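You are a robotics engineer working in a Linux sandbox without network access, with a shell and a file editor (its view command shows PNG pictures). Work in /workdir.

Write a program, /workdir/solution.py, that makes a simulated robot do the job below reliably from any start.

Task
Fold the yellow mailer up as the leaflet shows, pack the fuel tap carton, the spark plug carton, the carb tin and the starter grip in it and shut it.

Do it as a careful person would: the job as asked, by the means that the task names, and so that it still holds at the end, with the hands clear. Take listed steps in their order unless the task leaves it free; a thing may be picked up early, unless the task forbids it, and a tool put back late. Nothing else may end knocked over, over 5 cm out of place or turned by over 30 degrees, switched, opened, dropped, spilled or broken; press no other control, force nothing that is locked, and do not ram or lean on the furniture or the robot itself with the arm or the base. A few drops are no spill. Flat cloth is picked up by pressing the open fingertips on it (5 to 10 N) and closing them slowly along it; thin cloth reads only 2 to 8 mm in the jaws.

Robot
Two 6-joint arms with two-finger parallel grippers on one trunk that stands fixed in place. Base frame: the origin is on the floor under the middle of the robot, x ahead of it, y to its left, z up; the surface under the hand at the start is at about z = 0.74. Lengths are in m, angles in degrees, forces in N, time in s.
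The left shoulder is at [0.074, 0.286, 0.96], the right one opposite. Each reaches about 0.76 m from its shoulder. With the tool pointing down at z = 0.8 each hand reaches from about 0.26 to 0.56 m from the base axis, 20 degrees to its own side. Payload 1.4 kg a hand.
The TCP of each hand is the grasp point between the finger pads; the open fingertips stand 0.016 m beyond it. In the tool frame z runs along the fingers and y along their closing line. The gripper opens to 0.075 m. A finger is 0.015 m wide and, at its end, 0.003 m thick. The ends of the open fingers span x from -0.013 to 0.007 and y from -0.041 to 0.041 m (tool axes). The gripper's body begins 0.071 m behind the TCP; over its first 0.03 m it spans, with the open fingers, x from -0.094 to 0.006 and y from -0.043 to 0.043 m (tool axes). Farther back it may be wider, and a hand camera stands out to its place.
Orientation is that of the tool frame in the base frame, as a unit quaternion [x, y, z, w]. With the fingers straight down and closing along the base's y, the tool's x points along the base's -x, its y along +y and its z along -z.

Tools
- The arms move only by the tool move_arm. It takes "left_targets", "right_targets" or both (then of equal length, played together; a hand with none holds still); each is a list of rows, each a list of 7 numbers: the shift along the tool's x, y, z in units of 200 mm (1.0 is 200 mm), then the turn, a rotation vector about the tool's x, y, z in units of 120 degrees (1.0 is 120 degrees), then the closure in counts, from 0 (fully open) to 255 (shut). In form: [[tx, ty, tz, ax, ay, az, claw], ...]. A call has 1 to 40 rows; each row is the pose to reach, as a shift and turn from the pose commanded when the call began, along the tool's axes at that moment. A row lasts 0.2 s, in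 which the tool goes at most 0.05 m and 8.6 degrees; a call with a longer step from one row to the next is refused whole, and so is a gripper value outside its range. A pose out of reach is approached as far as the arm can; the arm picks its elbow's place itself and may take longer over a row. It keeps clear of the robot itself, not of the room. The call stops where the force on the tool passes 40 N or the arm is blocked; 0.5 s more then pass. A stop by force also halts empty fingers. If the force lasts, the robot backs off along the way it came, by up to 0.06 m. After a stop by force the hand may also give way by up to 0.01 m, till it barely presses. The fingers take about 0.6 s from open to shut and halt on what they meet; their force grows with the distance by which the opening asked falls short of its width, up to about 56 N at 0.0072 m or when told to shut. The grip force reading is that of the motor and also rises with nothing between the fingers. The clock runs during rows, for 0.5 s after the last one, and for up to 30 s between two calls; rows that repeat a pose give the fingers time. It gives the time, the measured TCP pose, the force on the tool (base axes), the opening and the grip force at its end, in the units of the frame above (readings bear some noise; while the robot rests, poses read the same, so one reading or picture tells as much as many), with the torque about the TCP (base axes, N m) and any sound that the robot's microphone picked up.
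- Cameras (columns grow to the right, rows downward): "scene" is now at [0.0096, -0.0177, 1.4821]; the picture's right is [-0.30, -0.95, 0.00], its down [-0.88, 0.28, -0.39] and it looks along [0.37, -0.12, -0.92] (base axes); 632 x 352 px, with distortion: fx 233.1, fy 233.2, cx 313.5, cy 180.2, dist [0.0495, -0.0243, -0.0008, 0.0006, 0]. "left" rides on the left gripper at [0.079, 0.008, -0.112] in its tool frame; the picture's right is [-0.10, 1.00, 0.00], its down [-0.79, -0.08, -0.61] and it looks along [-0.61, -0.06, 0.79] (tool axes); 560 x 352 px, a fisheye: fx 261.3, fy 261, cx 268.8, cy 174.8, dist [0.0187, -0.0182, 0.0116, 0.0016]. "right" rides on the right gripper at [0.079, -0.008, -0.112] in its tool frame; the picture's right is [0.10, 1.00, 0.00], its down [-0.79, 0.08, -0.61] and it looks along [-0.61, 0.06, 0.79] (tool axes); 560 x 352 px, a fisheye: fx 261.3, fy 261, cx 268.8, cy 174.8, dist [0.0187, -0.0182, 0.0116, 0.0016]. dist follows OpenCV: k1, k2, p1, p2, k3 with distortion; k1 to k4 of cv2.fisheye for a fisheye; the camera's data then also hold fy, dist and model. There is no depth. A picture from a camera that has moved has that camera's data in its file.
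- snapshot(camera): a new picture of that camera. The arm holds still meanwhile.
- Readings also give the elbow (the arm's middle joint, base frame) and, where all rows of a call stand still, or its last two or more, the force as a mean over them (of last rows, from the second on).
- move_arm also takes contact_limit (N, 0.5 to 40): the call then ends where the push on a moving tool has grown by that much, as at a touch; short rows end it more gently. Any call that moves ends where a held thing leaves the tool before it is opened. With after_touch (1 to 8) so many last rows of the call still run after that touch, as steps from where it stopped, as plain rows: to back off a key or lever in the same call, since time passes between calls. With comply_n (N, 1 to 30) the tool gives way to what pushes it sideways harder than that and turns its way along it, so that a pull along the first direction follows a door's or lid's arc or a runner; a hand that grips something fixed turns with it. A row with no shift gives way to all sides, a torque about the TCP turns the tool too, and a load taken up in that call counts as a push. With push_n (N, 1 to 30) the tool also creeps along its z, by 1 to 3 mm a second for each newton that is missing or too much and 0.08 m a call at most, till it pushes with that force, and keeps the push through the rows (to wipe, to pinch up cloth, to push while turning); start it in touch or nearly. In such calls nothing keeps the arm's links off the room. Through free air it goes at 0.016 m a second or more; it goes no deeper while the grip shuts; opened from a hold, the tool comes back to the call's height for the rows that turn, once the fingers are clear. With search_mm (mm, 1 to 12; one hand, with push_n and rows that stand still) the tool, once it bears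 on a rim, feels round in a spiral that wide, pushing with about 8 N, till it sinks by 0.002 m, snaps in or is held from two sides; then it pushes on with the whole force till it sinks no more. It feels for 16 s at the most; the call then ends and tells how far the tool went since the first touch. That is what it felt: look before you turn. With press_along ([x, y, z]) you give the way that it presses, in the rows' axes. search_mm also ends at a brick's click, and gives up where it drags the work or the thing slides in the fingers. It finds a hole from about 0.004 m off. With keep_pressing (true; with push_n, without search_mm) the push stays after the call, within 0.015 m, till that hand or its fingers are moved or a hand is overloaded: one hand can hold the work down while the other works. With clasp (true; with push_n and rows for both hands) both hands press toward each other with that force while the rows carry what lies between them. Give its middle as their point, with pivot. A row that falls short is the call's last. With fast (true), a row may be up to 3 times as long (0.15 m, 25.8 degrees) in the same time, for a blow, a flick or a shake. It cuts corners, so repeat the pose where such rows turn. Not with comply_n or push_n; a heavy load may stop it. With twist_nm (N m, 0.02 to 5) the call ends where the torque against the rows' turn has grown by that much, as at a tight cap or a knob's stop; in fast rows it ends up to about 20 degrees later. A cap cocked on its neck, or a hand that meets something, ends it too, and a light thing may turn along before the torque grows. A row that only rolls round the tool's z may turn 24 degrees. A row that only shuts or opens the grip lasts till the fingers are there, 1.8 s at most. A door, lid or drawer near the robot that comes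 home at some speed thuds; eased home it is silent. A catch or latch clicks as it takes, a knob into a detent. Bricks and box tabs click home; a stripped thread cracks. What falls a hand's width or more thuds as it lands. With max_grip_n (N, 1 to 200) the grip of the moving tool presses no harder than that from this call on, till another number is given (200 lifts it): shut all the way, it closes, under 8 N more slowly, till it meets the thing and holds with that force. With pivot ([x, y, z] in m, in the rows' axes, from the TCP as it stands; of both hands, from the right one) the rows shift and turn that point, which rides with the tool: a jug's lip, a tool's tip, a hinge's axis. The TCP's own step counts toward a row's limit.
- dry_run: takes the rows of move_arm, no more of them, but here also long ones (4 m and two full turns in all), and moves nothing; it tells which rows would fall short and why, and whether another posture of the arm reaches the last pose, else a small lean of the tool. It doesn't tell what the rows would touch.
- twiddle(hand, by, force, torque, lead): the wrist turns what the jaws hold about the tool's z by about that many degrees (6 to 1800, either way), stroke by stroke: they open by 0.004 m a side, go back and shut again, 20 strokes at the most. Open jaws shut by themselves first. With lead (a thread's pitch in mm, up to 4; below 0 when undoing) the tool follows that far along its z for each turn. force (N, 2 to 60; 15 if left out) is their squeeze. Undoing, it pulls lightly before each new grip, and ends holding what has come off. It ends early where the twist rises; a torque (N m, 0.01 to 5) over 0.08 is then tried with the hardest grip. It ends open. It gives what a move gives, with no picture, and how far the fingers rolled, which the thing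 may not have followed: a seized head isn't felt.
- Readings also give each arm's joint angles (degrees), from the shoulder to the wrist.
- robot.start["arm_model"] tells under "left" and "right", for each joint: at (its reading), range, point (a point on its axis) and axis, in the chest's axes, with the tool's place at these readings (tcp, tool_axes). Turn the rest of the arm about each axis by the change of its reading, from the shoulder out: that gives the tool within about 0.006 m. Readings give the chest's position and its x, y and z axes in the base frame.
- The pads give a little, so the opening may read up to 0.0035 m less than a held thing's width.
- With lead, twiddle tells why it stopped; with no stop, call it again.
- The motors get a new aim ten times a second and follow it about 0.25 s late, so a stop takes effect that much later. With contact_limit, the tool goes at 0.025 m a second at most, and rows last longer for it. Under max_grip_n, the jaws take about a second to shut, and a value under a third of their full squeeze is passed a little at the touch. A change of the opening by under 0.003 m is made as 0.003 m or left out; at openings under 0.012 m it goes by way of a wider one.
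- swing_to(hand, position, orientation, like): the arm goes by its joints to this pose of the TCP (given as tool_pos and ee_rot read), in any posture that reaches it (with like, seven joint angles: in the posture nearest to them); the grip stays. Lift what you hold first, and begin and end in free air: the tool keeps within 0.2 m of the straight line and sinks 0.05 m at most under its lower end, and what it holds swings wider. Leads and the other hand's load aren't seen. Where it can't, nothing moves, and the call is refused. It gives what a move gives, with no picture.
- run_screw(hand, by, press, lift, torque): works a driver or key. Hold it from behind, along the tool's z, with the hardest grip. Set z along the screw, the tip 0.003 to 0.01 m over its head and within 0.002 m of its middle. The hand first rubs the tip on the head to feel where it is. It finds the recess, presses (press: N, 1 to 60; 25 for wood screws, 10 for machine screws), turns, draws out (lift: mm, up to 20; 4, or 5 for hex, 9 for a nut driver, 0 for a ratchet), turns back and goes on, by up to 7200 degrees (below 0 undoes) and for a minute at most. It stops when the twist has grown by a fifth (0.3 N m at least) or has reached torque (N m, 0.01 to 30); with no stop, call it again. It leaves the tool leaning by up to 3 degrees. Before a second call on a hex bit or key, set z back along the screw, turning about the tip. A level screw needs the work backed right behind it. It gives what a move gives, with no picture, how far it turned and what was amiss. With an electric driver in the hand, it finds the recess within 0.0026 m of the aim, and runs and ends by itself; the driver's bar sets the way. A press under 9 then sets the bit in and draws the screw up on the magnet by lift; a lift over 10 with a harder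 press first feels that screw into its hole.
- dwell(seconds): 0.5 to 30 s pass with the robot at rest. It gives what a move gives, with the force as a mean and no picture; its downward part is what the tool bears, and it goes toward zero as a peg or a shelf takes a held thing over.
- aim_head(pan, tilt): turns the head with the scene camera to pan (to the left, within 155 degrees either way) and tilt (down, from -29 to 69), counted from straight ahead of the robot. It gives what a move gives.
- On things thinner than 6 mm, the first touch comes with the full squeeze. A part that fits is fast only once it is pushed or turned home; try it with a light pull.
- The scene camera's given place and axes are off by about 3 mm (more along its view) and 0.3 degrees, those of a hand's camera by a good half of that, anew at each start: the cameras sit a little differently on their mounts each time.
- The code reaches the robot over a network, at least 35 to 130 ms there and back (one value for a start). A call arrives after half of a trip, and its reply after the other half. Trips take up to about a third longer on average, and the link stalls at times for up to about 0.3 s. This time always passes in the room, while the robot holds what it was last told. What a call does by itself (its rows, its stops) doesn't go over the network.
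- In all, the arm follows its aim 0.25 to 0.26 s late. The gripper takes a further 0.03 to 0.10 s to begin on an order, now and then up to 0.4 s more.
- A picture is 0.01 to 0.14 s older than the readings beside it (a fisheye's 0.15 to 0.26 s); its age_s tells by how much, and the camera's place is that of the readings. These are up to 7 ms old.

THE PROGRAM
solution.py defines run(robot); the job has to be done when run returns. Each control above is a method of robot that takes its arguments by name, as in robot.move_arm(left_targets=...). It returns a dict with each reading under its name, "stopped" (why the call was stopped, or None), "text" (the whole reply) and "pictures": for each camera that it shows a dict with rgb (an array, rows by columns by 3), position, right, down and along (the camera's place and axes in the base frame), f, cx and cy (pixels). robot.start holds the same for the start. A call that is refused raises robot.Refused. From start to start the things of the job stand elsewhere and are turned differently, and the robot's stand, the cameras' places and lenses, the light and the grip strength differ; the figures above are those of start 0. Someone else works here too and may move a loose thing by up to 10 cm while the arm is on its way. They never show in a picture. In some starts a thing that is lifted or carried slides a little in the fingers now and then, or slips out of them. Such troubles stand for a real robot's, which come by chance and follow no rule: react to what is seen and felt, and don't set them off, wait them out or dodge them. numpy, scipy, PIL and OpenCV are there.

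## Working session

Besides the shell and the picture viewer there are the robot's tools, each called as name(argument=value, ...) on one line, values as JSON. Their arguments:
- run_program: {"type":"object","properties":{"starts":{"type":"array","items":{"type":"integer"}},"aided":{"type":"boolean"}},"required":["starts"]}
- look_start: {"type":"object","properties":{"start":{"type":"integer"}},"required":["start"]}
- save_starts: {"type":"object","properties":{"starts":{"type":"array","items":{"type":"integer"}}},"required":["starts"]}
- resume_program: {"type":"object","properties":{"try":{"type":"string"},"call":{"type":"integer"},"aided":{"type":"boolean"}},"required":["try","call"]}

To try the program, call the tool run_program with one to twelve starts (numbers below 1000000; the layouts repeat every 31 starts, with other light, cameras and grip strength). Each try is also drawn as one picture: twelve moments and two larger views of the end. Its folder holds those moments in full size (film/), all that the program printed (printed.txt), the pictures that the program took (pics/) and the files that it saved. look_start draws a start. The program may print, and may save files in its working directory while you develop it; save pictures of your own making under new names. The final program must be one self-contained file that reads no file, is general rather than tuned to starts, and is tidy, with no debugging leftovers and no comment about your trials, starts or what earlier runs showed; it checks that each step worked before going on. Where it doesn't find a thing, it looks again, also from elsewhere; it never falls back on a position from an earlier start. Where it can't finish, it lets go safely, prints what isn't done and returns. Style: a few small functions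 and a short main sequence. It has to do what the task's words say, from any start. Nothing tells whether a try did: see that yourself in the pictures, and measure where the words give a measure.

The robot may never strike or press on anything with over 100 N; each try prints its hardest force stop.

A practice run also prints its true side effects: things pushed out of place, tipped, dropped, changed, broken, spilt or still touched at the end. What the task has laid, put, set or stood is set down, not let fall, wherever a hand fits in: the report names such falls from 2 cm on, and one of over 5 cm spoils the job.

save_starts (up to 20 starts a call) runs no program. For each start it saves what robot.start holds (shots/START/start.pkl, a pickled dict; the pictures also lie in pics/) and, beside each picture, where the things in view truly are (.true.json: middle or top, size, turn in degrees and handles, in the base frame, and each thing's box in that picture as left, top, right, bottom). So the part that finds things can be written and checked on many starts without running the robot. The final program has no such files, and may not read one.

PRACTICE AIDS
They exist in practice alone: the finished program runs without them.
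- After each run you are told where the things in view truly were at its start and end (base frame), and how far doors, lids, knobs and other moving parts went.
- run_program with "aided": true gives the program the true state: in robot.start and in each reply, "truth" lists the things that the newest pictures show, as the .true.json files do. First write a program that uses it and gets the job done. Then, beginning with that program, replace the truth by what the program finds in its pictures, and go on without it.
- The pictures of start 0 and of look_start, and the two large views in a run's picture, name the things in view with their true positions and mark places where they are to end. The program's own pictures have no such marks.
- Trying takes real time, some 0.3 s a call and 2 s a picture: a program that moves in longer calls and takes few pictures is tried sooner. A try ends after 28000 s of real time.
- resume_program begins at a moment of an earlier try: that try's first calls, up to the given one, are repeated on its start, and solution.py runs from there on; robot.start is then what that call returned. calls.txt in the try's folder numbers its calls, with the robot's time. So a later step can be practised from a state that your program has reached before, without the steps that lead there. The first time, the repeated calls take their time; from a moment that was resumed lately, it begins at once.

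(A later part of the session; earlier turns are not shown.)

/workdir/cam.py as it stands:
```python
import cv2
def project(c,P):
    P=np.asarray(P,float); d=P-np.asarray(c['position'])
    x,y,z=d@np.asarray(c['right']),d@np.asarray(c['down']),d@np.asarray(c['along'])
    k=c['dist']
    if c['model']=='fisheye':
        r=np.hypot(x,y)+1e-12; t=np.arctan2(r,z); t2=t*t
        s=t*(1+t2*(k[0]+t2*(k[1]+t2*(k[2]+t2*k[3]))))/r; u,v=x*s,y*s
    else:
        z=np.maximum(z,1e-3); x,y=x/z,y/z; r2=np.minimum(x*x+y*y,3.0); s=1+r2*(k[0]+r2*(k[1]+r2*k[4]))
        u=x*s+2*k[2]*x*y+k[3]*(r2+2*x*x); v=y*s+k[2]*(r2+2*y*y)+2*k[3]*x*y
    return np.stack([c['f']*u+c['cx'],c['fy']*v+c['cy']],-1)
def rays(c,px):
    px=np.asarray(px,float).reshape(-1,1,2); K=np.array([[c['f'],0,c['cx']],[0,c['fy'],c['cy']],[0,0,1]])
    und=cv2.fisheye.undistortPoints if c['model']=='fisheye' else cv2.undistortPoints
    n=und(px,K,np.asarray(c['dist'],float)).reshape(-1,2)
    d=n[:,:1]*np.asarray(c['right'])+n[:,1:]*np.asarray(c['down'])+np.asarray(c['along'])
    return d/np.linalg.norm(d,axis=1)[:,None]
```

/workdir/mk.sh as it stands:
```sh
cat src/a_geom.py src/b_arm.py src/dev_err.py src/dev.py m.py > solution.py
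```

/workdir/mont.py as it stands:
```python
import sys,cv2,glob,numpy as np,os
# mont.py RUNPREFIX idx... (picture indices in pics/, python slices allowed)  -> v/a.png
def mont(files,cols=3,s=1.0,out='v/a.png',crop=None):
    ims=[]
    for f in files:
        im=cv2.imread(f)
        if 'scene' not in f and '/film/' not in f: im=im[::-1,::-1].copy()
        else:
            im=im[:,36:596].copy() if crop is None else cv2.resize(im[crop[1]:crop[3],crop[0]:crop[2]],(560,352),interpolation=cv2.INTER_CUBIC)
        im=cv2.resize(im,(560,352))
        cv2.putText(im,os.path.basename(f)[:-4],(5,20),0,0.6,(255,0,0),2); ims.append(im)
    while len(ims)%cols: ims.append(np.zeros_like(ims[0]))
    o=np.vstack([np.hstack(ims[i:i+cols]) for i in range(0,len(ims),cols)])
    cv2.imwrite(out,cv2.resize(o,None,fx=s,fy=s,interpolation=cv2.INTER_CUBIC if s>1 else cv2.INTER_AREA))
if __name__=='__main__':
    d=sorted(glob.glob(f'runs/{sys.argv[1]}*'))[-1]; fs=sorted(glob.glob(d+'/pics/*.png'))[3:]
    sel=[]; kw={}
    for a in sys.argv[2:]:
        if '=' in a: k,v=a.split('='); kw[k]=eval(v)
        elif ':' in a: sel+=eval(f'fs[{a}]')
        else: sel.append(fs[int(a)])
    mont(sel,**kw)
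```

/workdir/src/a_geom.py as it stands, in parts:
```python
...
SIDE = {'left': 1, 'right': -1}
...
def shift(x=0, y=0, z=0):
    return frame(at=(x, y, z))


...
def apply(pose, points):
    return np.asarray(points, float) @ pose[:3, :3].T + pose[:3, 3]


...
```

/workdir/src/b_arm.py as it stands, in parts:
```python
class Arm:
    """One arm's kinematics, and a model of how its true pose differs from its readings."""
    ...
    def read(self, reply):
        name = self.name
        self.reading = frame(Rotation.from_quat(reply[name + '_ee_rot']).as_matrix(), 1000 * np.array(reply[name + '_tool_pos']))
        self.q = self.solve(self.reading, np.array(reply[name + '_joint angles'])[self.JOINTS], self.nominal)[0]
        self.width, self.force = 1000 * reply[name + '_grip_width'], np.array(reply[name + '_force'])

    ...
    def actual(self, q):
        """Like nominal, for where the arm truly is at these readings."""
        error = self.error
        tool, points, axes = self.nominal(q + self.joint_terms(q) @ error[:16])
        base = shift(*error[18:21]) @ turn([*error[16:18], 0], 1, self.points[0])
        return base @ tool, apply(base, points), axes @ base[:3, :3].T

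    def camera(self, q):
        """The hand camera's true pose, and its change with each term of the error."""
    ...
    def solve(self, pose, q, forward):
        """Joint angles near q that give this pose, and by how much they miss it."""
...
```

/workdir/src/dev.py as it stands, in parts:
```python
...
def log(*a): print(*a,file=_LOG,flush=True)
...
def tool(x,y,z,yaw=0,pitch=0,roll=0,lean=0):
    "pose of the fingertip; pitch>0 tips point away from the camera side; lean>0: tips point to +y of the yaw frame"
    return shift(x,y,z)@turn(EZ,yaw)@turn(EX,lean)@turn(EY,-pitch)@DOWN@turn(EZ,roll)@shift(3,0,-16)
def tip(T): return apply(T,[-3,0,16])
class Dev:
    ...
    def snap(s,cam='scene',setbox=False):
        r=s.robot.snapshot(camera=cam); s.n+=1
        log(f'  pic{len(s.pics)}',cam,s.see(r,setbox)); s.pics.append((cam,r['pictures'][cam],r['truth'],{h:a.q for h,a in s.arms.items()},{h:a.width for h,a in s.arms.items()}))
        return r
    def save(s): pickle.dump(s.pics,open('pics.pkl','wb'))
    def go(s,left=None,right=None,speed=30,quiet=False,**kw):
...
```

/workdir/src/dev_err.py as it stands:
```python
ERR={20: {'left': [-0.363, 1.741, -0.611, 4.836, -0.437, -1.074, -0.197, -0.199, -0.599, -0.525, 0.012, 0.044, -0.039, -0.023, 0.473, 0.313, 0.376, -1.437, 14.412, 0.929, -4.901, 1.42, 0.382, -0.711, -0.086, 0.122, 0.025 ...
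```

run_program(starts=[20], aided=true)

```text
start 20: the program ran to its end; ended at 68 s after 64 calls; force stops 1, the hardest at 55 N; side effects: kit mailer is still touched; kit mailer left side is still touched; picture: runs/007_start20/film.png
truly, at the start (base frame, m): yellow mailer middle [0.411, -0.061, 0.741], turned -89.0 degrees; fuel tap carton middle [0.423, -0.414, 0.751], turned -45.0 degrees; yellow mailer inside top [0.415, -0.061, 0.743], turned -89.0 degrees; spark plug carton middle [0.306, 0.289, 0.751], turned 96.0 degrees; carb tin middle [0.548, -0.286, 0.749], turned -132.0 degrees; starter grip middle [0.581, 0.199, 0.749], turned 118.0 degrees; yellow mailer left front ear middle [0.312, 0.072, 0.741], turned to -0.0 degrees (shut 90.0, open 0.0); yellow mailer front wall middle [0.313, -0.063, 0.741], turned to 0.0 degrees (shut 90.0, open 0.0); yellow mailer left outer wall middle [0.409, 0.079, 0.741], turned to 0.0 degrees (shut 90.0, open 0.0); yellow mailer left wall top middle [0.408, 0.114, 0.741], turned to 0.0 degrees (shut 90.0, open 0.0); yellow mailer left inner wall middle [0.408, 0.148, 0.741], turned to 0.0 degrees (shut 90.0, open 0.0); yellow mailer right front ear middle [0.316, -0.198, 0.741], turned to -0.0 degrees (shut 90.0, open 0.0); yellow mailer right outer wall middle [0.413, -0.201, 0.741], turned to 0.0 degrees (shut 90.0, open 0.0); yellow mailer right wall top middle [0.414, -0.236, 0.741], turned to 0.0 degrees (shut 90.0, open 0.0); yellow mailer left back ear middle [0.506, 0.075, 0.741], turned to 0.0 degrees (shut 90.0, open 0.0); yellow mailer right inner wall middle [0.414, -0.27, 0.741], turned to 0.0 degrees (shut 90.0, open 0.0)
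truly, at the end (base frame, m): yellow mailer middle [0.421, -0.072, 0.741], turned -90.0 degrees; fuel tap carton middle [0.423, -0.414, 0.751], turned -45.0 degrees; yellow mailer inside top [0.425, -0.072, 0.743], turned -90.0 degrees; carb tin middle [0.548, -0.286, 0.749], turned -132.0 degrees; starter grip middle [0.581, 0.199, 0.749], turned 118.0 degrees; yellow mailer left outer wall middle [0.42, 0.068, 0.741], turned to 0.0 degrees (shut 90.0, open 0.0); yellow mailer left front ear middle [0.323, 0.062, 0.742], turned to 0.3 degrees (shut 90.0, open 0.0); yellow mailer left wall top middle [0.42, 0.103, 0.741], turned to -0.0 degrees (shut 90.0, open 0.0); yellow mailer left inner wall middle [0.42, 0.137, 0.741], turned to -0.0 degrees (shut 90.0, open 0.0); yellow mailer front wall middle [0.323, -0.073, 0.742], turned to 0.3 degrees (shut 90.0, open 0.0); yellow mailer left back ear middle [0.517, 0.063, 0.742], turned to 0.3 degrees (shut 90.0, open 0.0); yellow mailer right front ear middle [0.325, -0.208, 0.742], turned to 0.3 degrees (shut 90.0, open 0.0); yellow mailer back wall middle [0.519, -0.072, 0.742], turned to 0.1 degrees (shut 90.0, open 0.0); yellow mailer right outer wall middle [0.421, -0.212, 0.742], turned to 0.0 degrees (shut 90.0, open 0.0); yellow mailer right wall top middle [0.422, -0.247, 0.742], turned to 0.0 degrees (shut 90.0, open 0.0); yellow mailer left lid wing middle [0.616, 0.049, 0.742], turned to 0.0 degrees (shut 90.0, open 0.0)
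truly, parts that move: yellow mailer left front ear turns from 90 (shut) to 0 (open) degrees: -0 at the start, -0 to 0.3 on the way, 0.3 at the end; yellow mailer front wall turns from 90 (shut) to 0 (open) degrees: 0 at the start, 0 to 0.3 on the way, 0.3 at the end; yellow mailer left outer wall turns from 90 (shut) to 0 (open) degrees: 0 at the start, 0 to 0.1 on the way, 0 at the end; yellow mailer left wall top turns from 90 (shut) to 0 (open) degrees: 0 at the start, 0 to 0 on the way, -0 at the end; yellow mailer left inner wall turns from 90 (shut) to 0 (open) degrees: 0 at the start, 0 to 0 on the way, -0 at the end; yellow mailer right front ear turns from 90 (shut) to 0 (open) degrees: -0 at the start, -0 to 0.4 on the way, 0.3 at the end; yellow mailer right outer wall turns from 90 (shut) to 0 (open) degrees: 0 at the start, 0 to 0.5 on the way, 0 at the end; yellow mailer right wall top turns from 90 (shut) to 0 (open) degrees: 0 at the start, 0 to 0 on the way, 0 at the end
```

```bash
cd /workdir; cut -c1-190 runs/007_start20/log.txt | grep -v 'tilt 0$' | head -50; python3 mont.py 007 0:8 9 cols=3
```

```text
1 go l [ 30.  90. 110.] -> [ 28.4  90.5 108.9] F [-3.6  2.4 -0.5] w 0.0
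1 go r [ -20. -130.  110.] -> [ -19.2 -130.4  112.3] F [0.4 1.7 0.2] w 75.0
2 go r [ 20. -60. 120.] -> [ 21.5 -60.7 121.8] F [-1.3  0.2  0.4] w 75.0
  IK MISS left 12.2 [ 40.1  80.    2.   88.   89.3 -33.3]
  IK MISS left 16.2 [36.8 80.2  2.  88.  89.3  8.5]
  IK MISS left 6.8 [33.8 76.2  9.6 88.  89.3 50.5]
  IK MISS left 340.2 [ 32.6 118.    2.   88.   89.1  93.5]
STOP stopped in row 12 (left hand): the force on the tool passed its limit at 55 N (the readings are from after the stop); the commanded pose is now the measured one []
  IK MISS left 17.3 [36.8 64.  34.9 74.9 89.3  8.5]
STOP None ['s far as the arm can: row 7 (row 7: joint 4 at its end (1 is at the shoulder); short by 0.0 m and 7.0 degrees)']
STOP None ['far as the arm can: row 2 (row 2: joint 4 at its end (1 is at the shoulder); short by 0.004 m and 7.0 degrees)']
19 go l [30. 60. 60.] -> [-8.8 87.7 72.3] F [ 3.7 -2.3 -0.4] w 0.0
19 go r [-100. -130.  110.] -> [ -98.4 -132.2  112.1] F [-0.9 -0.4 -0.2] w 0.0
20 go l [30. 60. 10.] -> [-20.8  97.8  18.2] F [ 4.2 -3.8 -1.9] w 0.0
21 go l [30. 60.  5.] -> [-22.3  97.9  15.3] F [ 2.7 -2.8  0.2] w 0.0
22 go l [30. 60.  0.] -> [-23.   99.4  10.3] F [ 0.8 -0.5  0.2] w 0.0
23 go l [30. 60. -5.] -> [-23.2  99.5   6.7] F [ 1.1 -0.6 -0.1] w 0.0
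24 go l [ 30.  60. -12.] -> [-23.8  99.6   4.7] F [ 1.9 -1.5  2.9] w 0.0
25 go r [-145.  -50.   40.] -> [-142.2  -50.7   39.7] F [-0.5 -0.6 -0.1] w 0.0
27 go r [-145.  -50.    8.] -> [-142.8  -51.2    8.7] F [0.9 0.2 1.6] w 0.0
28 go r [-145.  -50.    4.] -> [-142.9  -51.5    4.6] F [-0.3  0.4  0.6] w 0.0
29 go r [-145.  -50.    0.] -> [-142.5  -52.6    1.3] F [-2.7 -0.9  6.1] w 0.0
30 go r [-145.  -50.   -3.] -> [-142.5  -52.8    1.1] F [-3.4 -1.1  8.2] w 0.0
32 go r [-135.  -50.   -2.] -> [-141.3  -53.4    1.4] F [-4.1 -0.1  6. ] w 0.0
34 go r [-130.  -50.   -2.] -> [-140.9  -53.8    1.1] F [-7.2  0.9 10.2] w 0.0
36 go r [-125.  -50.   -2.] -> [-140.4  -54.2    1. ] F [-10.6   1.5  13.3] w 0.0
38 go r [-122.  -50.    6.] -> [-124.9  -53.2    5.5] F [-0.7  0.   1. ] w 0.0
40 go r [-120.3  -50.    12.8] -> [-122.2  -51.6   10.1] F [ 0.2  1.2 -2.2] w 0.0
42 go r [-115.  -50.   24.] -> [-116.2  -52.2   21.8] F [-0.2 -0.2 -0.1] w 0.0
44 go r [-106.1  -50.    34.4] -> [-105.4  -53.    33.2] F [-0.2 -0.4 -0.5] w 0.0
46 go r [-94.5 -50.   42.3] -> [-93.8 -53.3  40.8] F [ 0.4  0.2 -0.7] w 0.0
48 go r [-81.  -50.   47.3] -> [-80.1 -51.3  47.9] F [-1.6 -1.5  0.2] w 0.0
50 go r [-66.5 -50.   49. ] -> [-65.  -51.3  51. ] F [-0.6 -1.1  1.3] w 0.0
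53 go r [-150.  -50.   70.] -> [-149.4  -51.6   70.9] F [1.4 1.3 0.8] w 0.0
```

View /workdir/v/a.png

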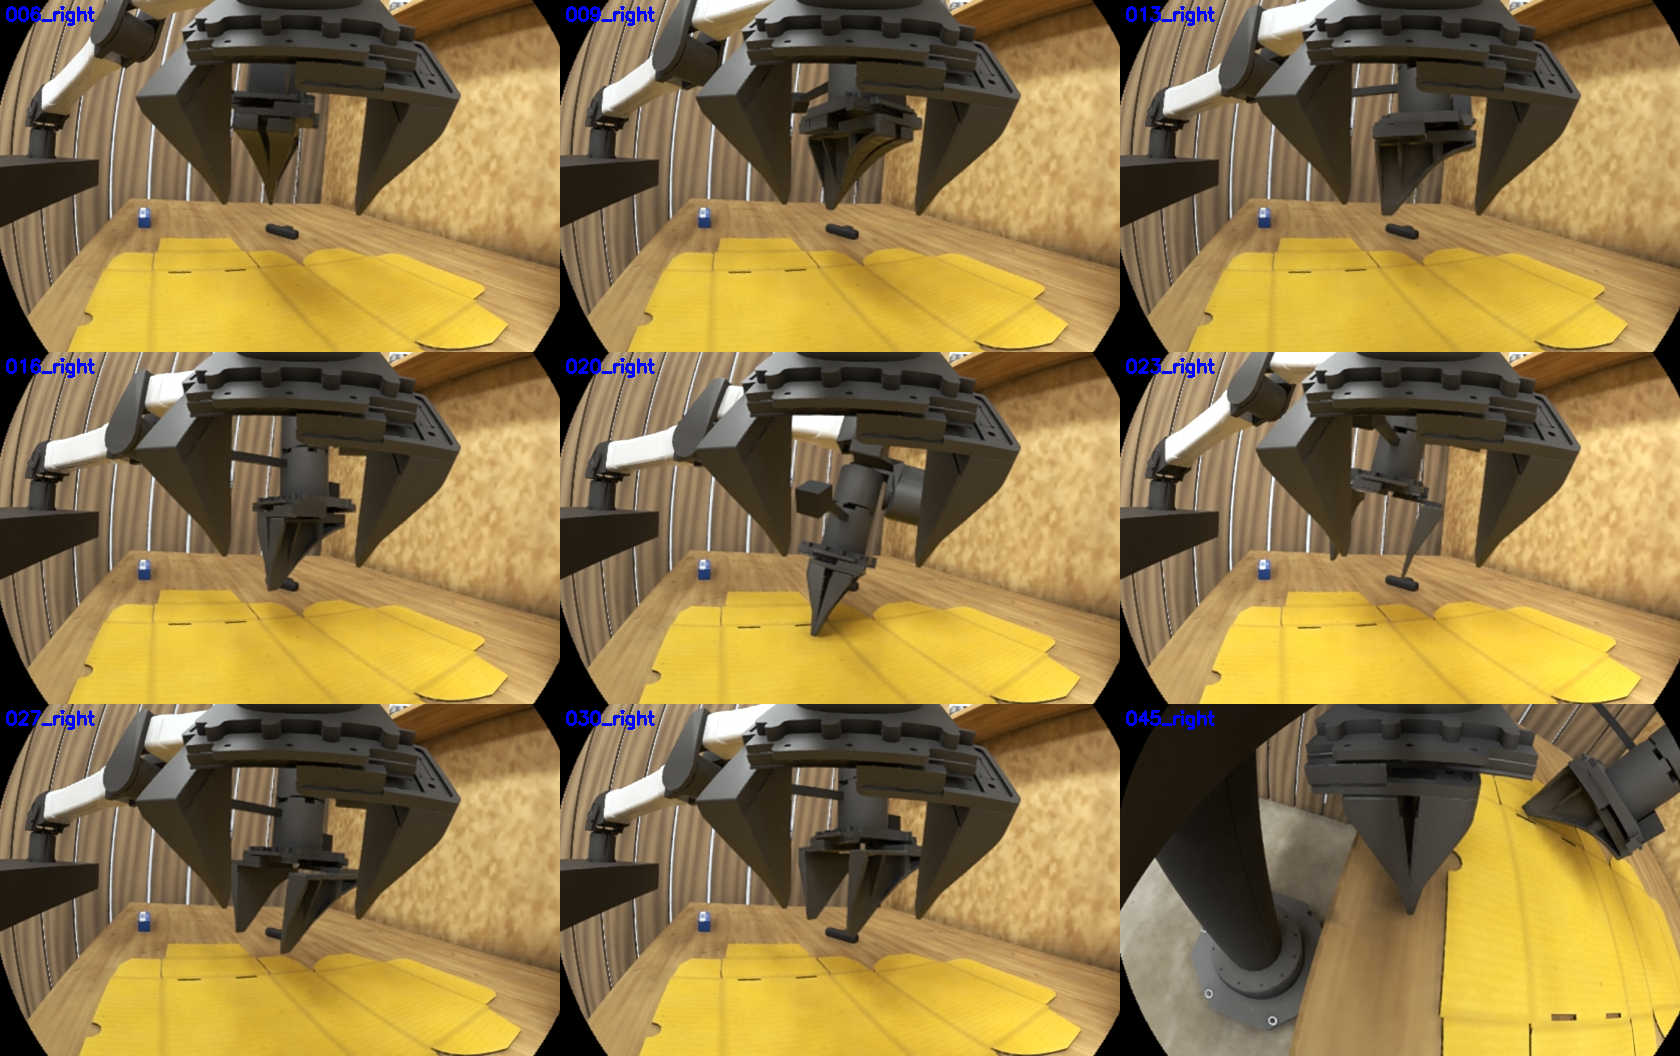

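```bash
cd /workdir; cat > t1.py <<'E'
import pickle
for f in ('a_geom','b_arm','dev_err','dev'): exec(open(f'src/{f}.py').read())
exec(open('cam.py').read())
st=pickle.load(open("shots/20/start.pkl",'rb')); a=Arm(st,'right')
print('pitch range (radial plane), camera toward shoulder; rows z above table, cols r from the shoulder')
rs=range(150,701,50); print('    ',*[f'{r:8d}' for r in rs])
for z in (0,65,130,200,260):
    o=[]
    for r in rs:
        ok=[p for p in range(-50,100,5) if a.solve(tool(60+r,-300,740+z,0,p),np.array([0,30,90,45,90,0.]),a.nominal)[1]<0.5]
        o.append(f'{min(ok):4d}:{max(ok):3d}' if ok else '       -')
    print(f'{z:4d}',*o)
pics=pickle.load(open('runs/007_start20/pics.pkl','rb')); A={h:Arm(st,h) for h in SIDE}
for h in A: A[h].error=np.array(ERR[20][h])
ims=[]
for i,ax in ((2,0),(0,1)):
    cam,c,tr,q,w=pics[i]; C=A['right'].camera(q['right'])[0]; c=dict(c,position=C[:3,3],right=C[:3,0],down=C[:3,1],along=C[:3,2]); T=A['left'].actual(q['left'])[0]
    Z,U=np.meshgrid(np.arange(-170,30,.3),np.arange(-120,100,.3) if ax==0 else np.arange(-70,70,.3),indexing='ij')
    P=np.stack([U,0*U,Z] if ax==0 else [0*U-40*(Z<0)*np.minimum(1,-Z/71),U,Z],-1); uv=project(c,apply(T,P)).astype(np.float32); o=cv2.remap(c['rgb'],uv[...,0],uv[...,1],cv2.INTER_CUBIC)[...,::-1]
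    o=(255*(o/255)**0.6).astype(np.uint8); o[(np.abs((U+10)%20-10)<0.16)|(np.abs((Z+10)%20-10)<0.16)]=(255,100,0); o[(np.abs(U)<.2)|(np.abs(Z)<.2)]=(0,0,255); ims.append(o)
cv2.imwrite('v/a.png',np.hstack(ims))
E
python3 t1.py
```

```text
pitch range (radial plane), camera toward shoulder; rows z above table, cols r from the shoulder
          150      200      250      300      350      400      450      500      550      600      650      700
   0  -50: 20  -50: 30  -50: 40  -40: 55  -30: 60  -20: 65  -10: 70    5: 75   15: 80   25: 85   35: 95   50: 95
  65  -50: 30  -50: 35  -40: 45  -35: 55  -25: 65  -15: 70   -5: 75    5: 80   15: 85   30: 90   40: 95   50: 95
 130  -50: 45  -40: 55  -30: 55  -25: 65  -15: 75  -10: 80    0: 80   10: 85   20: 90   30: 95   40: 95   55: 95
 200  -25: 55  -20: 65  -15: 75  -10: 75   -5: 85    0: 90   10: 90   15: 95   25: 95   35: 95   45: 95   60: 95
 260    0: 60   -5: 70    0: 85    0: 85    5: 95   10: 95   15: 95   25: 95   35: 95   45: 95   50: 95   65: 95
```

View /workdir/v/a.png

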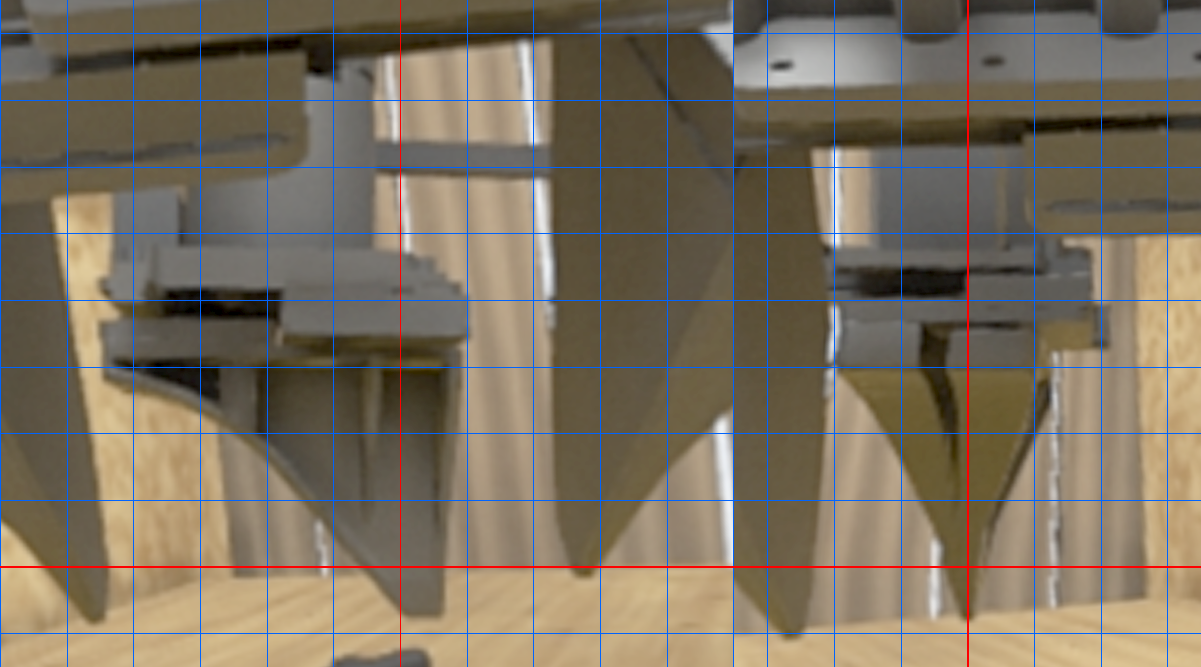

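```bash
cd /workdir
sed -i 's/@shift(3,0,-16)/@shift(0,0,-16)/; s/apply(T,\[-3,0,16\])/apply(T,[0,0,16])/; s/if miss>1: log(.*/if miss>1: s.save(); raise RuntimeError(f"IK MISS {h} {miss} {qs[h]} {tip(T)}")/' src/dev.py
cat > m.py <<'E'
def run(robot):
    d=Dev(robot,ERR[20])
    L=lambda z:tool(20,40,z,yaw=-45,pitch=15)
    d.go(left=(L(60),0),right=(tool(-120,-80,90,yaw=60,pitch=0),0))
    for z in (10,-2,-15): d.go(left=L(z))
    R=lambda x,z,l=-20:tool(x,-50,z,yaw=90,lean=l)
    d.go(right=R(-138,40))
    for z in (6,1): d.go(right=R(-138,z))
    d.snap('right')
    for x,z in ((-130,0.5),(-122,1),(-120,4),(-120,8)): d.go(right=R(x,z)); d.snap('right')
    for a in (16,30,45,60,75,90):
        t=np.radians(a); d.go(right=R(-66.5-54*np.cos(t),-1+50*np.sin(t)),speed=5); d.snap('right')
    d.snap('left')
    d.go(right=R(-150,70)); d.snap('right'); robot.dwell(seconds=10); d.snap('right')
    d.save()
E
sh mk.sh
```

```text
(no output)
```

run_program(starts=[20], aided=true)

```text
start 20: the program ran to its end; ended at 33 s after 33 calls; force stops 0; side effects: kit mailer is still touched; picture: runs/008_start20/film.png
truly, at the start (base frame, m): yellow mailer middle [0.411, -0.061, 0.741], turned -89.0 degrees; fuel tap carton middle [0.423, -0.414, 0.751], turned -45.0 degrees; yellow mailer inside top [0.415, -0.061, 0.743], turned -89.0 degrees; spark plug carton middle [0.306, 0.289, 0.751], turned 96.0 degrees; carb tin middle [0.548, -0.286, 0.749], turned -132.0 degrees; starter grip middle [0.581, 0.199, 0.749], turned 118.0 degrees; yellow mailer left front ear middle [0.312, 0.072, 0.741], turned to -0.0 degrees (shut 90.0, open 0.0); yellow mailer front wall middle [0.313, -0.063, 0.741], turned to 0.0 degrees (shut 90.0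, open 0.0); yellow mailer left outer wall middle [0.409, 0.079, 0.741], turned to 0.0 degrees (shut 90.0, open 0.0); yellow mailer left wall top middle [0.408, 0.114, 0.741], turned to 0.0 degrees (shut 90.0, open 0.0); yellow mailer left inner wall middle [0.408, 0.148, 0.741], turned to 0.0 degrees (shut 90.0, open 0.0); yellow mailer right front ear middle [0.316, -0.198, 0.741], turned to -0.0 degrees (shut 90.0, open 0.0); yellow mailer right outer wall middle [0.413, -0.201, 0.741], turned to 0.0 degrees (shut 90.0, open 0.0); yellow mailer right wall top middle [0.414, -0.236, 0.741], turned to 0.0 degrees (shut 90.0, open 0.0); yellow mailer left back ear middle [0.506, 0.075, 0.741], turned to 0.0 degrees (shut 90.0, open 0.0); yellow mailer right inner wall middle [0.414, -0.27, 0.741], turned to 0.0 degrees (shut 90.0, open 0.0)
truly, at the end (base frame, m): yellow mailer middle [0.413, -0.062, 0.741], turned -88.0 degrees; fuel tap carton middle [0.423, -0.414, 0.751], turned -45.0 degrees; yellow mailer inside top [0.417, -0.062, 0.743], turned -88.0 degrees; spark plug carton middle [0.306, 0.289, 0.751], turned 96.0 degrees; carb tin middle [0.548, -0.286, 0.749], turned -132.0 degrees; starter grip middle [0.581, 0.199, 0.749], turned 118.0 degrees; yellow mailer back wall middle [0.511, -0.059, 0.741], turned to 0.0 degrees (shut 90.0, open 0.0); yellow mailer left outer wall middle [0.409, 0.078, 0.741], turned to 0.0 degrees (shut 90.0, open 0.0); yellow mailer front wall middle [0.315, -0.065, 0.742], turned to 0.0 degrees (shut 90.0, open 0.0); yellow mailer left back ear middle [0.506, 0.075, 0.742], turned to 0.0 degrees (shut 90.0, open 0.0); yellow mailer right front ear middle [0.32, -0.2, 0.742], turned to 0.0 degrees (shut 90.0, open 0.0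); yellow mailer left wall top middle [0.408, 0.113, 0.742], turned to -0.0 degrees (shut 90.0, open 0.0); yellow mailer left front ear middle [0.312, 0.07, 0.742], turned to 0.0 degrees (shut 90.0, open 0.0); yellow mailer left inner wall middle [0.407, 0.147, 0.742], turned to -0.0 degrees (shut 90.0, open 0.0); yellow mailer right outer wall middle [0.417, -0.202, 0.742], turned to 0.0 degrees (shut 90.0, open 0.0); yellow mailer lid middle [0.608, -0.056, 0.741], turned to -0.0 degrees (shut 90.0, open 0.0)
truly, parts that move: yellow mailer left front ear turns from 90 (shut) to 0 (open) degrees: -0 at the start, -0 to -0 on the way, 0 at the end; yellow mailer front wall turns from 90 (shut) to 0 (open) degrees: 0 at the start, 0 to 0 on the way, 0 at the end; yellow mailer left outer wall turns from 90 (shut) to 0 (open) degrees: 0 at the start, 0 to 0 on the way, 0 at the end; yellow mailer left wall top turns from 90 (shut) to 0 (open) degrees: 0 at the start, 0 to 0 on the way, -0 at the end; yellow mailer left inner wall turns from 90 (shut) to 0 (open) degrees: 0 at the start, 0 to 0 on the way, -0 at the end; yellow mailer right front ear turns from 90 (shut) to 0 (open) degrees: -0 at the start, -0 to -0 on the way, 0 at the end; yellow mailer right outer wall turns from 90 (shut) to 0 (open) degrees: 0 at the start, 0 to 0 on the way, 0 at the end; yellow mailer right wall top turns from 90 (shut) to 0 (open) degrees: 0 at the start, 0 to 0 on the way, -0 at the end
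```

```bash
cd /workdir; cut -c1-190 runs/008_start20/log.txt | sed 's/\[0.411, -0.061, 0.741\] yaw -89.0 tilt 0//'; python3 mont.py 008 0 2 4 6 10 12 cols=3
```

```text
STOP None ['ached as far as the arm can: row 4 (row 4: the arm would meet the other arm; short by 0.013 m and 3.0 degrees)', 'ached as far as the arm can: row 4 (row 4: the arm would meet th
1 go l [20. 40. 60.] -> [-77.7  98.3 140.9] F [-0.4  0.   0. ] w 42.0
1 go r [-120.  -80.   90.] -> [-116.6  -83.8  200.5] F [ 0.7  1.7 -0.1] w 42.0
2 go l [20. 40. 10.] -> [20.1 36.9 12.6] F [-3.   2.3  2.2] w 0.0
3 go l [20. 40. -2.] -> [20.2 36.6  5.8] F [-2.4  0.1  3.7] w 0.0
4 go l [ 20.  40. -15.] -> [20.2 36.8  4.5] F [-2.5  1.7  6.8] w 0.0
5 go r [-138.  -50.   40.] -> [-135.9  -49.5   40. ] F [0.7 0.2 0.7] w 0.0
6 go r [-138.  -50.    6.] -> [-136.6  -49.1    5.8] F [0.3 0.3 0.7] w 0.0
7 go r [-138.  -50.    1.] -> [-136.5  -49.7    1.5] F [-0.5 -0.5  2.9] w 0.0
  pic0 right 
9 go r [-130.   -50.     0.5] -> [-131.7  -50.3    1.2] F [-1.4 -0.5  2.2] w 0.0
  pic1 right 
11 go r [-122.  -50.    1.] -> [-130.1  -50.6    1.2] F [-4.3 -0.1  4.7] w 0.0
  pic2 right 
13 go r [-120.  -50.    4.] -> [-128.2  -52.6    1.6] F [-1.6 -0.9  0.8] w 0.0
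  pic3 right [0.413, -0.062, 0.741] yaw -88.0 tilt 0
15 go r [-120.  -50.    8.] -> [-127.7  -53.1    2.3] F [-0.9  0.1  0.6] w 0.0
  pic4 right [0.413, -0.062, 0.741] yaw -88.0 tilt 0
17 go r [-118.4  -50.    12.8] -> [-121.1  -50.3    9. ] F [ 0.8  0.1 -1.3] w 0.0
  pic5 right [0.413, -0.062, 0.741] yaw -88.0 tilt 0
19 go r [-113.3  -50.    24. ] -> [-113.7  -49.4   21.4] F [ 0.2  1.  -0.4] w 0.0
  pic6 right [0.413, -0.062, 0.741] yaw -88.0 tilt 0
21 go r [-104.7  -50.    34.4] -> [-104.7  -50.1   32.2] F [-0.3 -0.5 -0.8] w 0.0
  pic7 right [0.413, -0.062, 0.741] yaw -88.0 tilt 0
23 go r [-93.5 -50.   42.3] -> [-92.4 -51.3  41. ] F [-0.1  0.4 -0.9] w 0.0
  pic8 right [0.413, -0.062, 0.741] yaw -88.0 tilt 0
25 go r [-80.5 -50.   47.3] -> [-78.6 -49.9  48.5] F [-0.7  0.   0.5] w 0.0
  pic9 right [0.413, -0.062, 0.741] yaw -88.0 tilt 0
STOP None ['ached as far as the arm can: row 2 (row 2: the arm would meet the other arm; short by 0.007 m and 0.0 degrees)']
27 go r [-66.5 -50.   49. ] -> [-76.6 -49.9  48.4] F [-0.8  0.3  0.1] w 0.0
  pic10 right [0.413, -0.062, 0.741] yaw -88.0 tilt 0
  pic11 left [0.413, -0.062, 0.741] yaw -88.0 tilt 0
30 go r [-150.  -50.   70.] -> [-149.8  -50.3   68.7] F [ 1.2  0.3 -0.9] w 0.0
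  pic12 right [0.413, -0.062, 0.741] yaw -88.0 tilt 0
  pic13 right [0.413, -0.062, 0.741] yaw -88.0 tilt 0
```

View /workdir/v/a.png

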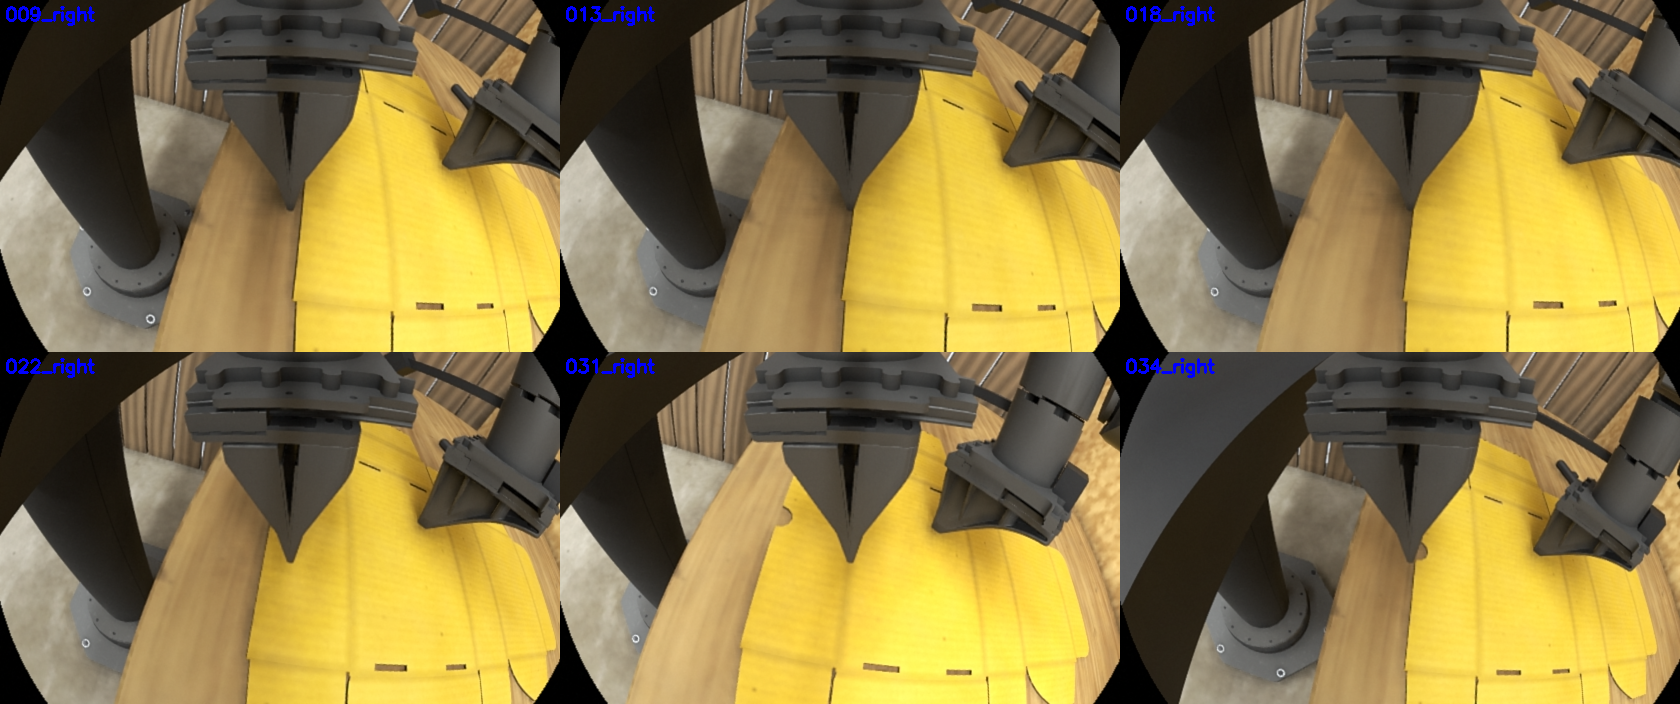

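```bash
cd /workdir; cat >> src/dev.py <<'E'
def finger(x,y,z,op,sg,**kw):
    "pose such that the pad-side tip of the finger at tool y sign sg is at x,y,z"
    return (tool(x,y,z,**kw)@shift(0,-sg*op/2,0),op)
E
cat > m.py <<'E'
def run(robot):
    d=Dev(robot,ERR[20])
    L=lambda z:tool(0,70,z,yaw=-30,pitch=10)
    d.go(right=(tool(0,-250,120),50))
    d.go(left=(L(60),60))
    for z in (10,-25): d.go(left=L(z))
    for lean in (30,50):
        R=lambda y,z:finger(0,y,z,50,-1,lean=lean)
        d.go(right=R(-250,40))
        for z in (8,2): d.go(right=R(-250,z))
        d.snap('right')
        for y,z in ((-238,2),(-226,3),(-222,7),(-222,11),(-222,16),(-220,24),(-215,34)): d.go(right=R(y,z),speed=4); d.snap('right')
        d.go(right=R(-260,40)); d.snap('right',True)
    d.save()
E
sh mk.sh
cat > lg.sh <<'E'
d=$(ls -d runs/$1* | tail -1); cut -c1-${2:-170} $d/log.txt | sed 's/\[0.411, -0.061, 0.741\] yaw -89.0 tilt 0//' | awk '/^  pic/{printf " |%s",$0; next}{printf "\n%s",$0}' | tr -s ' '; echo; tail -5 $d/printed.txt 2>/dev/null
E
```

```text
(no output)
```

run_program(starts=[20], aided=true)

```text
start 20: the program ran to its end; ended at 34 s after 44 calls; force stops 0; side effects: kit mailer is still touched; picture: runs/009_start20/film.png
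truly, at the start (base frame, m): yellow mailer middle [0.411, -0.061, 0.741], turned -89.0 degrees; fuel tap carton middle [0.423, -0.414, 0.751], turned -45.0 degrees; yellow mailer inside top [0.415, -0.061, 0.743], turned -89.0 degrees; spark plug carton middle [0.306, 0.289, 0.751], turned 96.0 degrees; carb tin middle [0.548, -0.286, 0.749], turned -132.0 degrees; starter grip middle [0.581, 0.199, 0.749], turned 118.0 degrees; yellow mailer left front ear middle [0.312, 0.072, 0.741], turned to -0.0 degrees (shut 90.0, open 0.0); yellow mailer front wall middle [0.313, -0.063, 0.741], turned to 0.0 degrees (shut 90.0, open 0.0); yellow mailer left outer wall middle [0.409, 0.079, 0.741], turned to 0.0 degrees (shut 90.0, open 0.0); yellow mailer left wall top middle [0.408, 0.114, 0.741], turned to 0.0 degrees (shut 90.0, open 0.0); yellow mailer left inner wall middle [0.408, 0.148, 0.741], turned to 0.0 degrees (shut 90.0, open 0.0); yellow mailer right front ear middle [0.316, -0.198, 0.741], turned to -0.0 degrees (shut 90.0, open 0.0); yellow mailer right outer wall middle [0.413, -0.201, 0.741], turned to 0.0 degrees (shut 90.0, open 0.0); yellow mailer right wall top middle [0.414, -0.236, 0.741], turned to 0.0 degrees (shut 90.0, open 0.0); yellow mailer left back ear middle [0.506, 0.075, 0.741], turned to 0.0 degrees (shut 90.0, open 0.0); yellow mailer right inner wall middle [0.414, -0.27, 0.741], turned to 0.0 degrees (shut 90.0, open 0.0)
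truly, at the end (base frame, m): yellow mailer middle [0.411, -0.061, 0.741], turned -89.0 degrees; fuel tap carton middle [0.423, -0.414, 0.751], turned -45.0 degrees; yellow mailer inside top [0.415, -0.061, 0.743], turned -89.0 degrees; spark plug carton middle [0.306, 0.289, 0.751], turned 96.0 degrees; carb tin middle [0.548, -0.286, 0.749], turned -132.0 degrees; starter grip middle [0.581, 0.199, 0.749], turned 118.0 degrees; yellow mailer left outer wall middle [0.409, 0.079, 0.741], turned to 0.0 degrees (shut 90.0, open 0.0); yellow mailer right inner wall middle [0.414, -0.27, 0.742], turned to 0.3 degrees (shut 90.0, open 0.0); yellow mailer left wall top middle [0.408, 0.114, 0.742], turned to -0.0 degrees (shut 90.0, open 0.0); yellow mailer right wall top middle [0.414, -0.236, 0.742], turned to 0.3 degrees (shut 90.0, open 0.0); yellow mailer left front ear middle [0.312, 0.072, 0.742], turned to 0.0 degrees (shut 90.0, open 0.0); yellow mailer left back ear middle [0.506, 0.075, 0.742], turned to 0.0 degrees (shut 90.0, open 0.0); yellow mailer front wall middle [0.313, -0.063, 0.742], turned to 0.0 degrees (shut 90.0, open 0.0); yellow mailer back wall middle [0.509, -0.06, 0.741], turned to 0.0 degrees (shut 90.0, open 0.0); yellow mailer right outer wall middle [0.413, -0.201, 0.741], turned to -0.0 degrees (shut 90.0, open 0.0); yellow mailer left inner wall middle [0.408, 0.148, 0.742], turned to -0.0 degrees (shut 90.0, open 0.0)
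truly, parts that move: yellow mailer left front ear turns from 90 (shut) to 0 (open) degrees: -0 at the start, -0 to -0 on the way, 0 at the end; yellow mailer front wall turns from 90 (shut) to 0 (open) degrees: 0 at the start, 0 to 0 on the way, 0 at the end; yellow mailer left outer wall turns from 90 (shut) to 0 (open) degrees: 0 at the start, 0 to 0 on the way, 0 at the end; yellow mailer left wall top turns from 90 (shut) to 0 (open) degrees: 0 at the start, 0 to 0 on the way, -0 at the end; yellow mailer left inner wall turns from 90 (shut) to 0 (open) degrees: 0 at the start, 0 to 0 on the way, -0 at the end; yellow mailer right front ear turns from 90 (shut) to 0 (open) degrees: -0 at the start, -0 to -0 on the way, -0 at the end; yellow mailer right outer wall turns from 90 (shut) to 0 (open) degrees: 0 at the start, 0 to 10.7 on the way, -0 at the end; yellow mailer right wall top turns from 90 (shut) to 0 (open) degrees: 0 at the start, 0 to 5.8 on the way, 0.3 at the end
```

```bash
cd /workdir; sh lg.sh 009; python3 mont.py 009 2 4 7 11 13 16 cols=3
```

```text
1 go r [ 0. -250. 120.] -> [ -2.1 -250.1 120.3] F [-1. 0.1 0.7] w 50.0
2 go l [ 0. 70. 60.] -> [ 0.2 70.6 61.9] F [-1.4 0.5 0.2] w 59.1
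3 go l [ 0. 70. 10.] -> [ 1.7 68.6 12.1] F [ 0.1 0.6 -0.4] w 59.1
4 go l [ 0. 70. -25.] -> [ 1.9 67.3 3.1] F [-3.1 2.5 12. ] w 58.9
5 go r [ 0. -228.3 52.5] -> [ 1.4 -228. 52.6] F [ 2.7 -0. -0.2] w 50.0
6 go r [ 0. -228.3 20.5] -> [ 2.1 -228.3 21.7] F [-0. -0.9 0.1] w 50.0
7 go r [ 0. -228.3 14.5] -> [ 1.1 -227.7 16.2] F [0. 0.4 0.3] w 50.0 | pic0 right 
9 go r [ 0. -216.3 14.5] -> [ -0.3 -218.4 13.6] F [ 0.5 -1.1 -0.1] w 50.0 | pic1 right 
11 go r [ 0. -204.3 15.5] -> [ 1.3 -213.8 13.4] F [ 0.1 -3.2 0.2] w 50.2 | pic2 right 
13 go r [ 0. -200.3 19.5] -> [ 0.8 -213.2 14.6] F [ 0.1 -4.3 -0.1] w 50.3 | pic3 right 
15 go r [ 0. -200.3 23.5] -> [ 1. -213.5 18.2] F [ 0.8 -3. -0.8] w 50.2 | pic4 right Ro=2
17 go r [ 0. -200.3 28.5] -> [ -1.3 -204.2 24.5] F [ 0.4 -0.5 -0.5] w 50.0 | pic5 right 
19 go r [ 0. -198.3 36.5] -> [ -1.6 -200.1 33. ] F [-0.7 0.1 -1.4] w 50.0 | pic6 right 
21 go r [ 0. -193.3 46.5] -> [ -0.9 -194.9 43.5] F [-0.5 -0.5 -0.2] w 50.0 | pic7 right 
23 go r [ 0. -238.3 52.5] -> [ -0.5 -236.3 52.2] F [-3.1 0.2 0.6] w 50.0 | pic8 right 
25 go r [ 0. -233.9 59.2] -> [ 0.4 -233.9 59.5] F [ 1.9 0.8 -0.5] w 50.0
26 go r [ 0. -233.9 27.2] -> [ 0.5 -234. 29.5] F [-1.6 1.2 1.2] w 50.0
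27 go r [ 0. -233.9 21.2] -> [ -0.3 -234.7 22.4] F [-2.3 1.8 0.4] w 50.0 | pic9 right 
29 go r [ 0. -221.9 21.2] -> [ 0.9 -226.8 21.1] F [ 0.5 -1.9 2. ] w 50.0 | pic10 right 
31 go r [ 0. -209.9 22.2] -> [ 1.4 -216.2 21.4] F [ 0.2 -2.7 0.7] w 50.0 | pic11 right Ro=2 Rt=1
33 go r [ 0. -205.9 26.2] -> [ 0.2 -211.3 22.5] F [ 1.2 -0.5 -1.3] w 50.2 | pic12 right Ro=3 Rt=2 Ri=1
35 go r [ 0. -205.9 30.2] -> [ 0.2 -211.2 25.7] F [-0.1 -1. -0.8] w 50.2 | pic13 right Ro=4 Rt=2 Ri=2
37 go r [ 0. -205.9 35.2] -> [ 0. -210.8 30. ] F [ 0.8 -0.5 -0.5] w 50.0 | pic14 right Ro=6 Rt=2 Ri=2
39 go r [ 0. -203.9 43.2] -> [ 0.1 -208.9 38. ] F [ 1.1 -1.6 -0.8] w 50.2 | pic15 right Ro=8 Rt=4 Ri=4
41 go r [ 0. -198.9 53.2] -> [ -0.2 -205.4 46.9] F [-1. -1.6 -0.9] w 50.2 | pic16 right Ro=11 Rt=6 Ri=5
43 go r [ 0. -243.9 59.2] -> [ 0.3 -244.4 60.4] F [-0.8 1. 0.9] w 50.0 | pic17 right 
```

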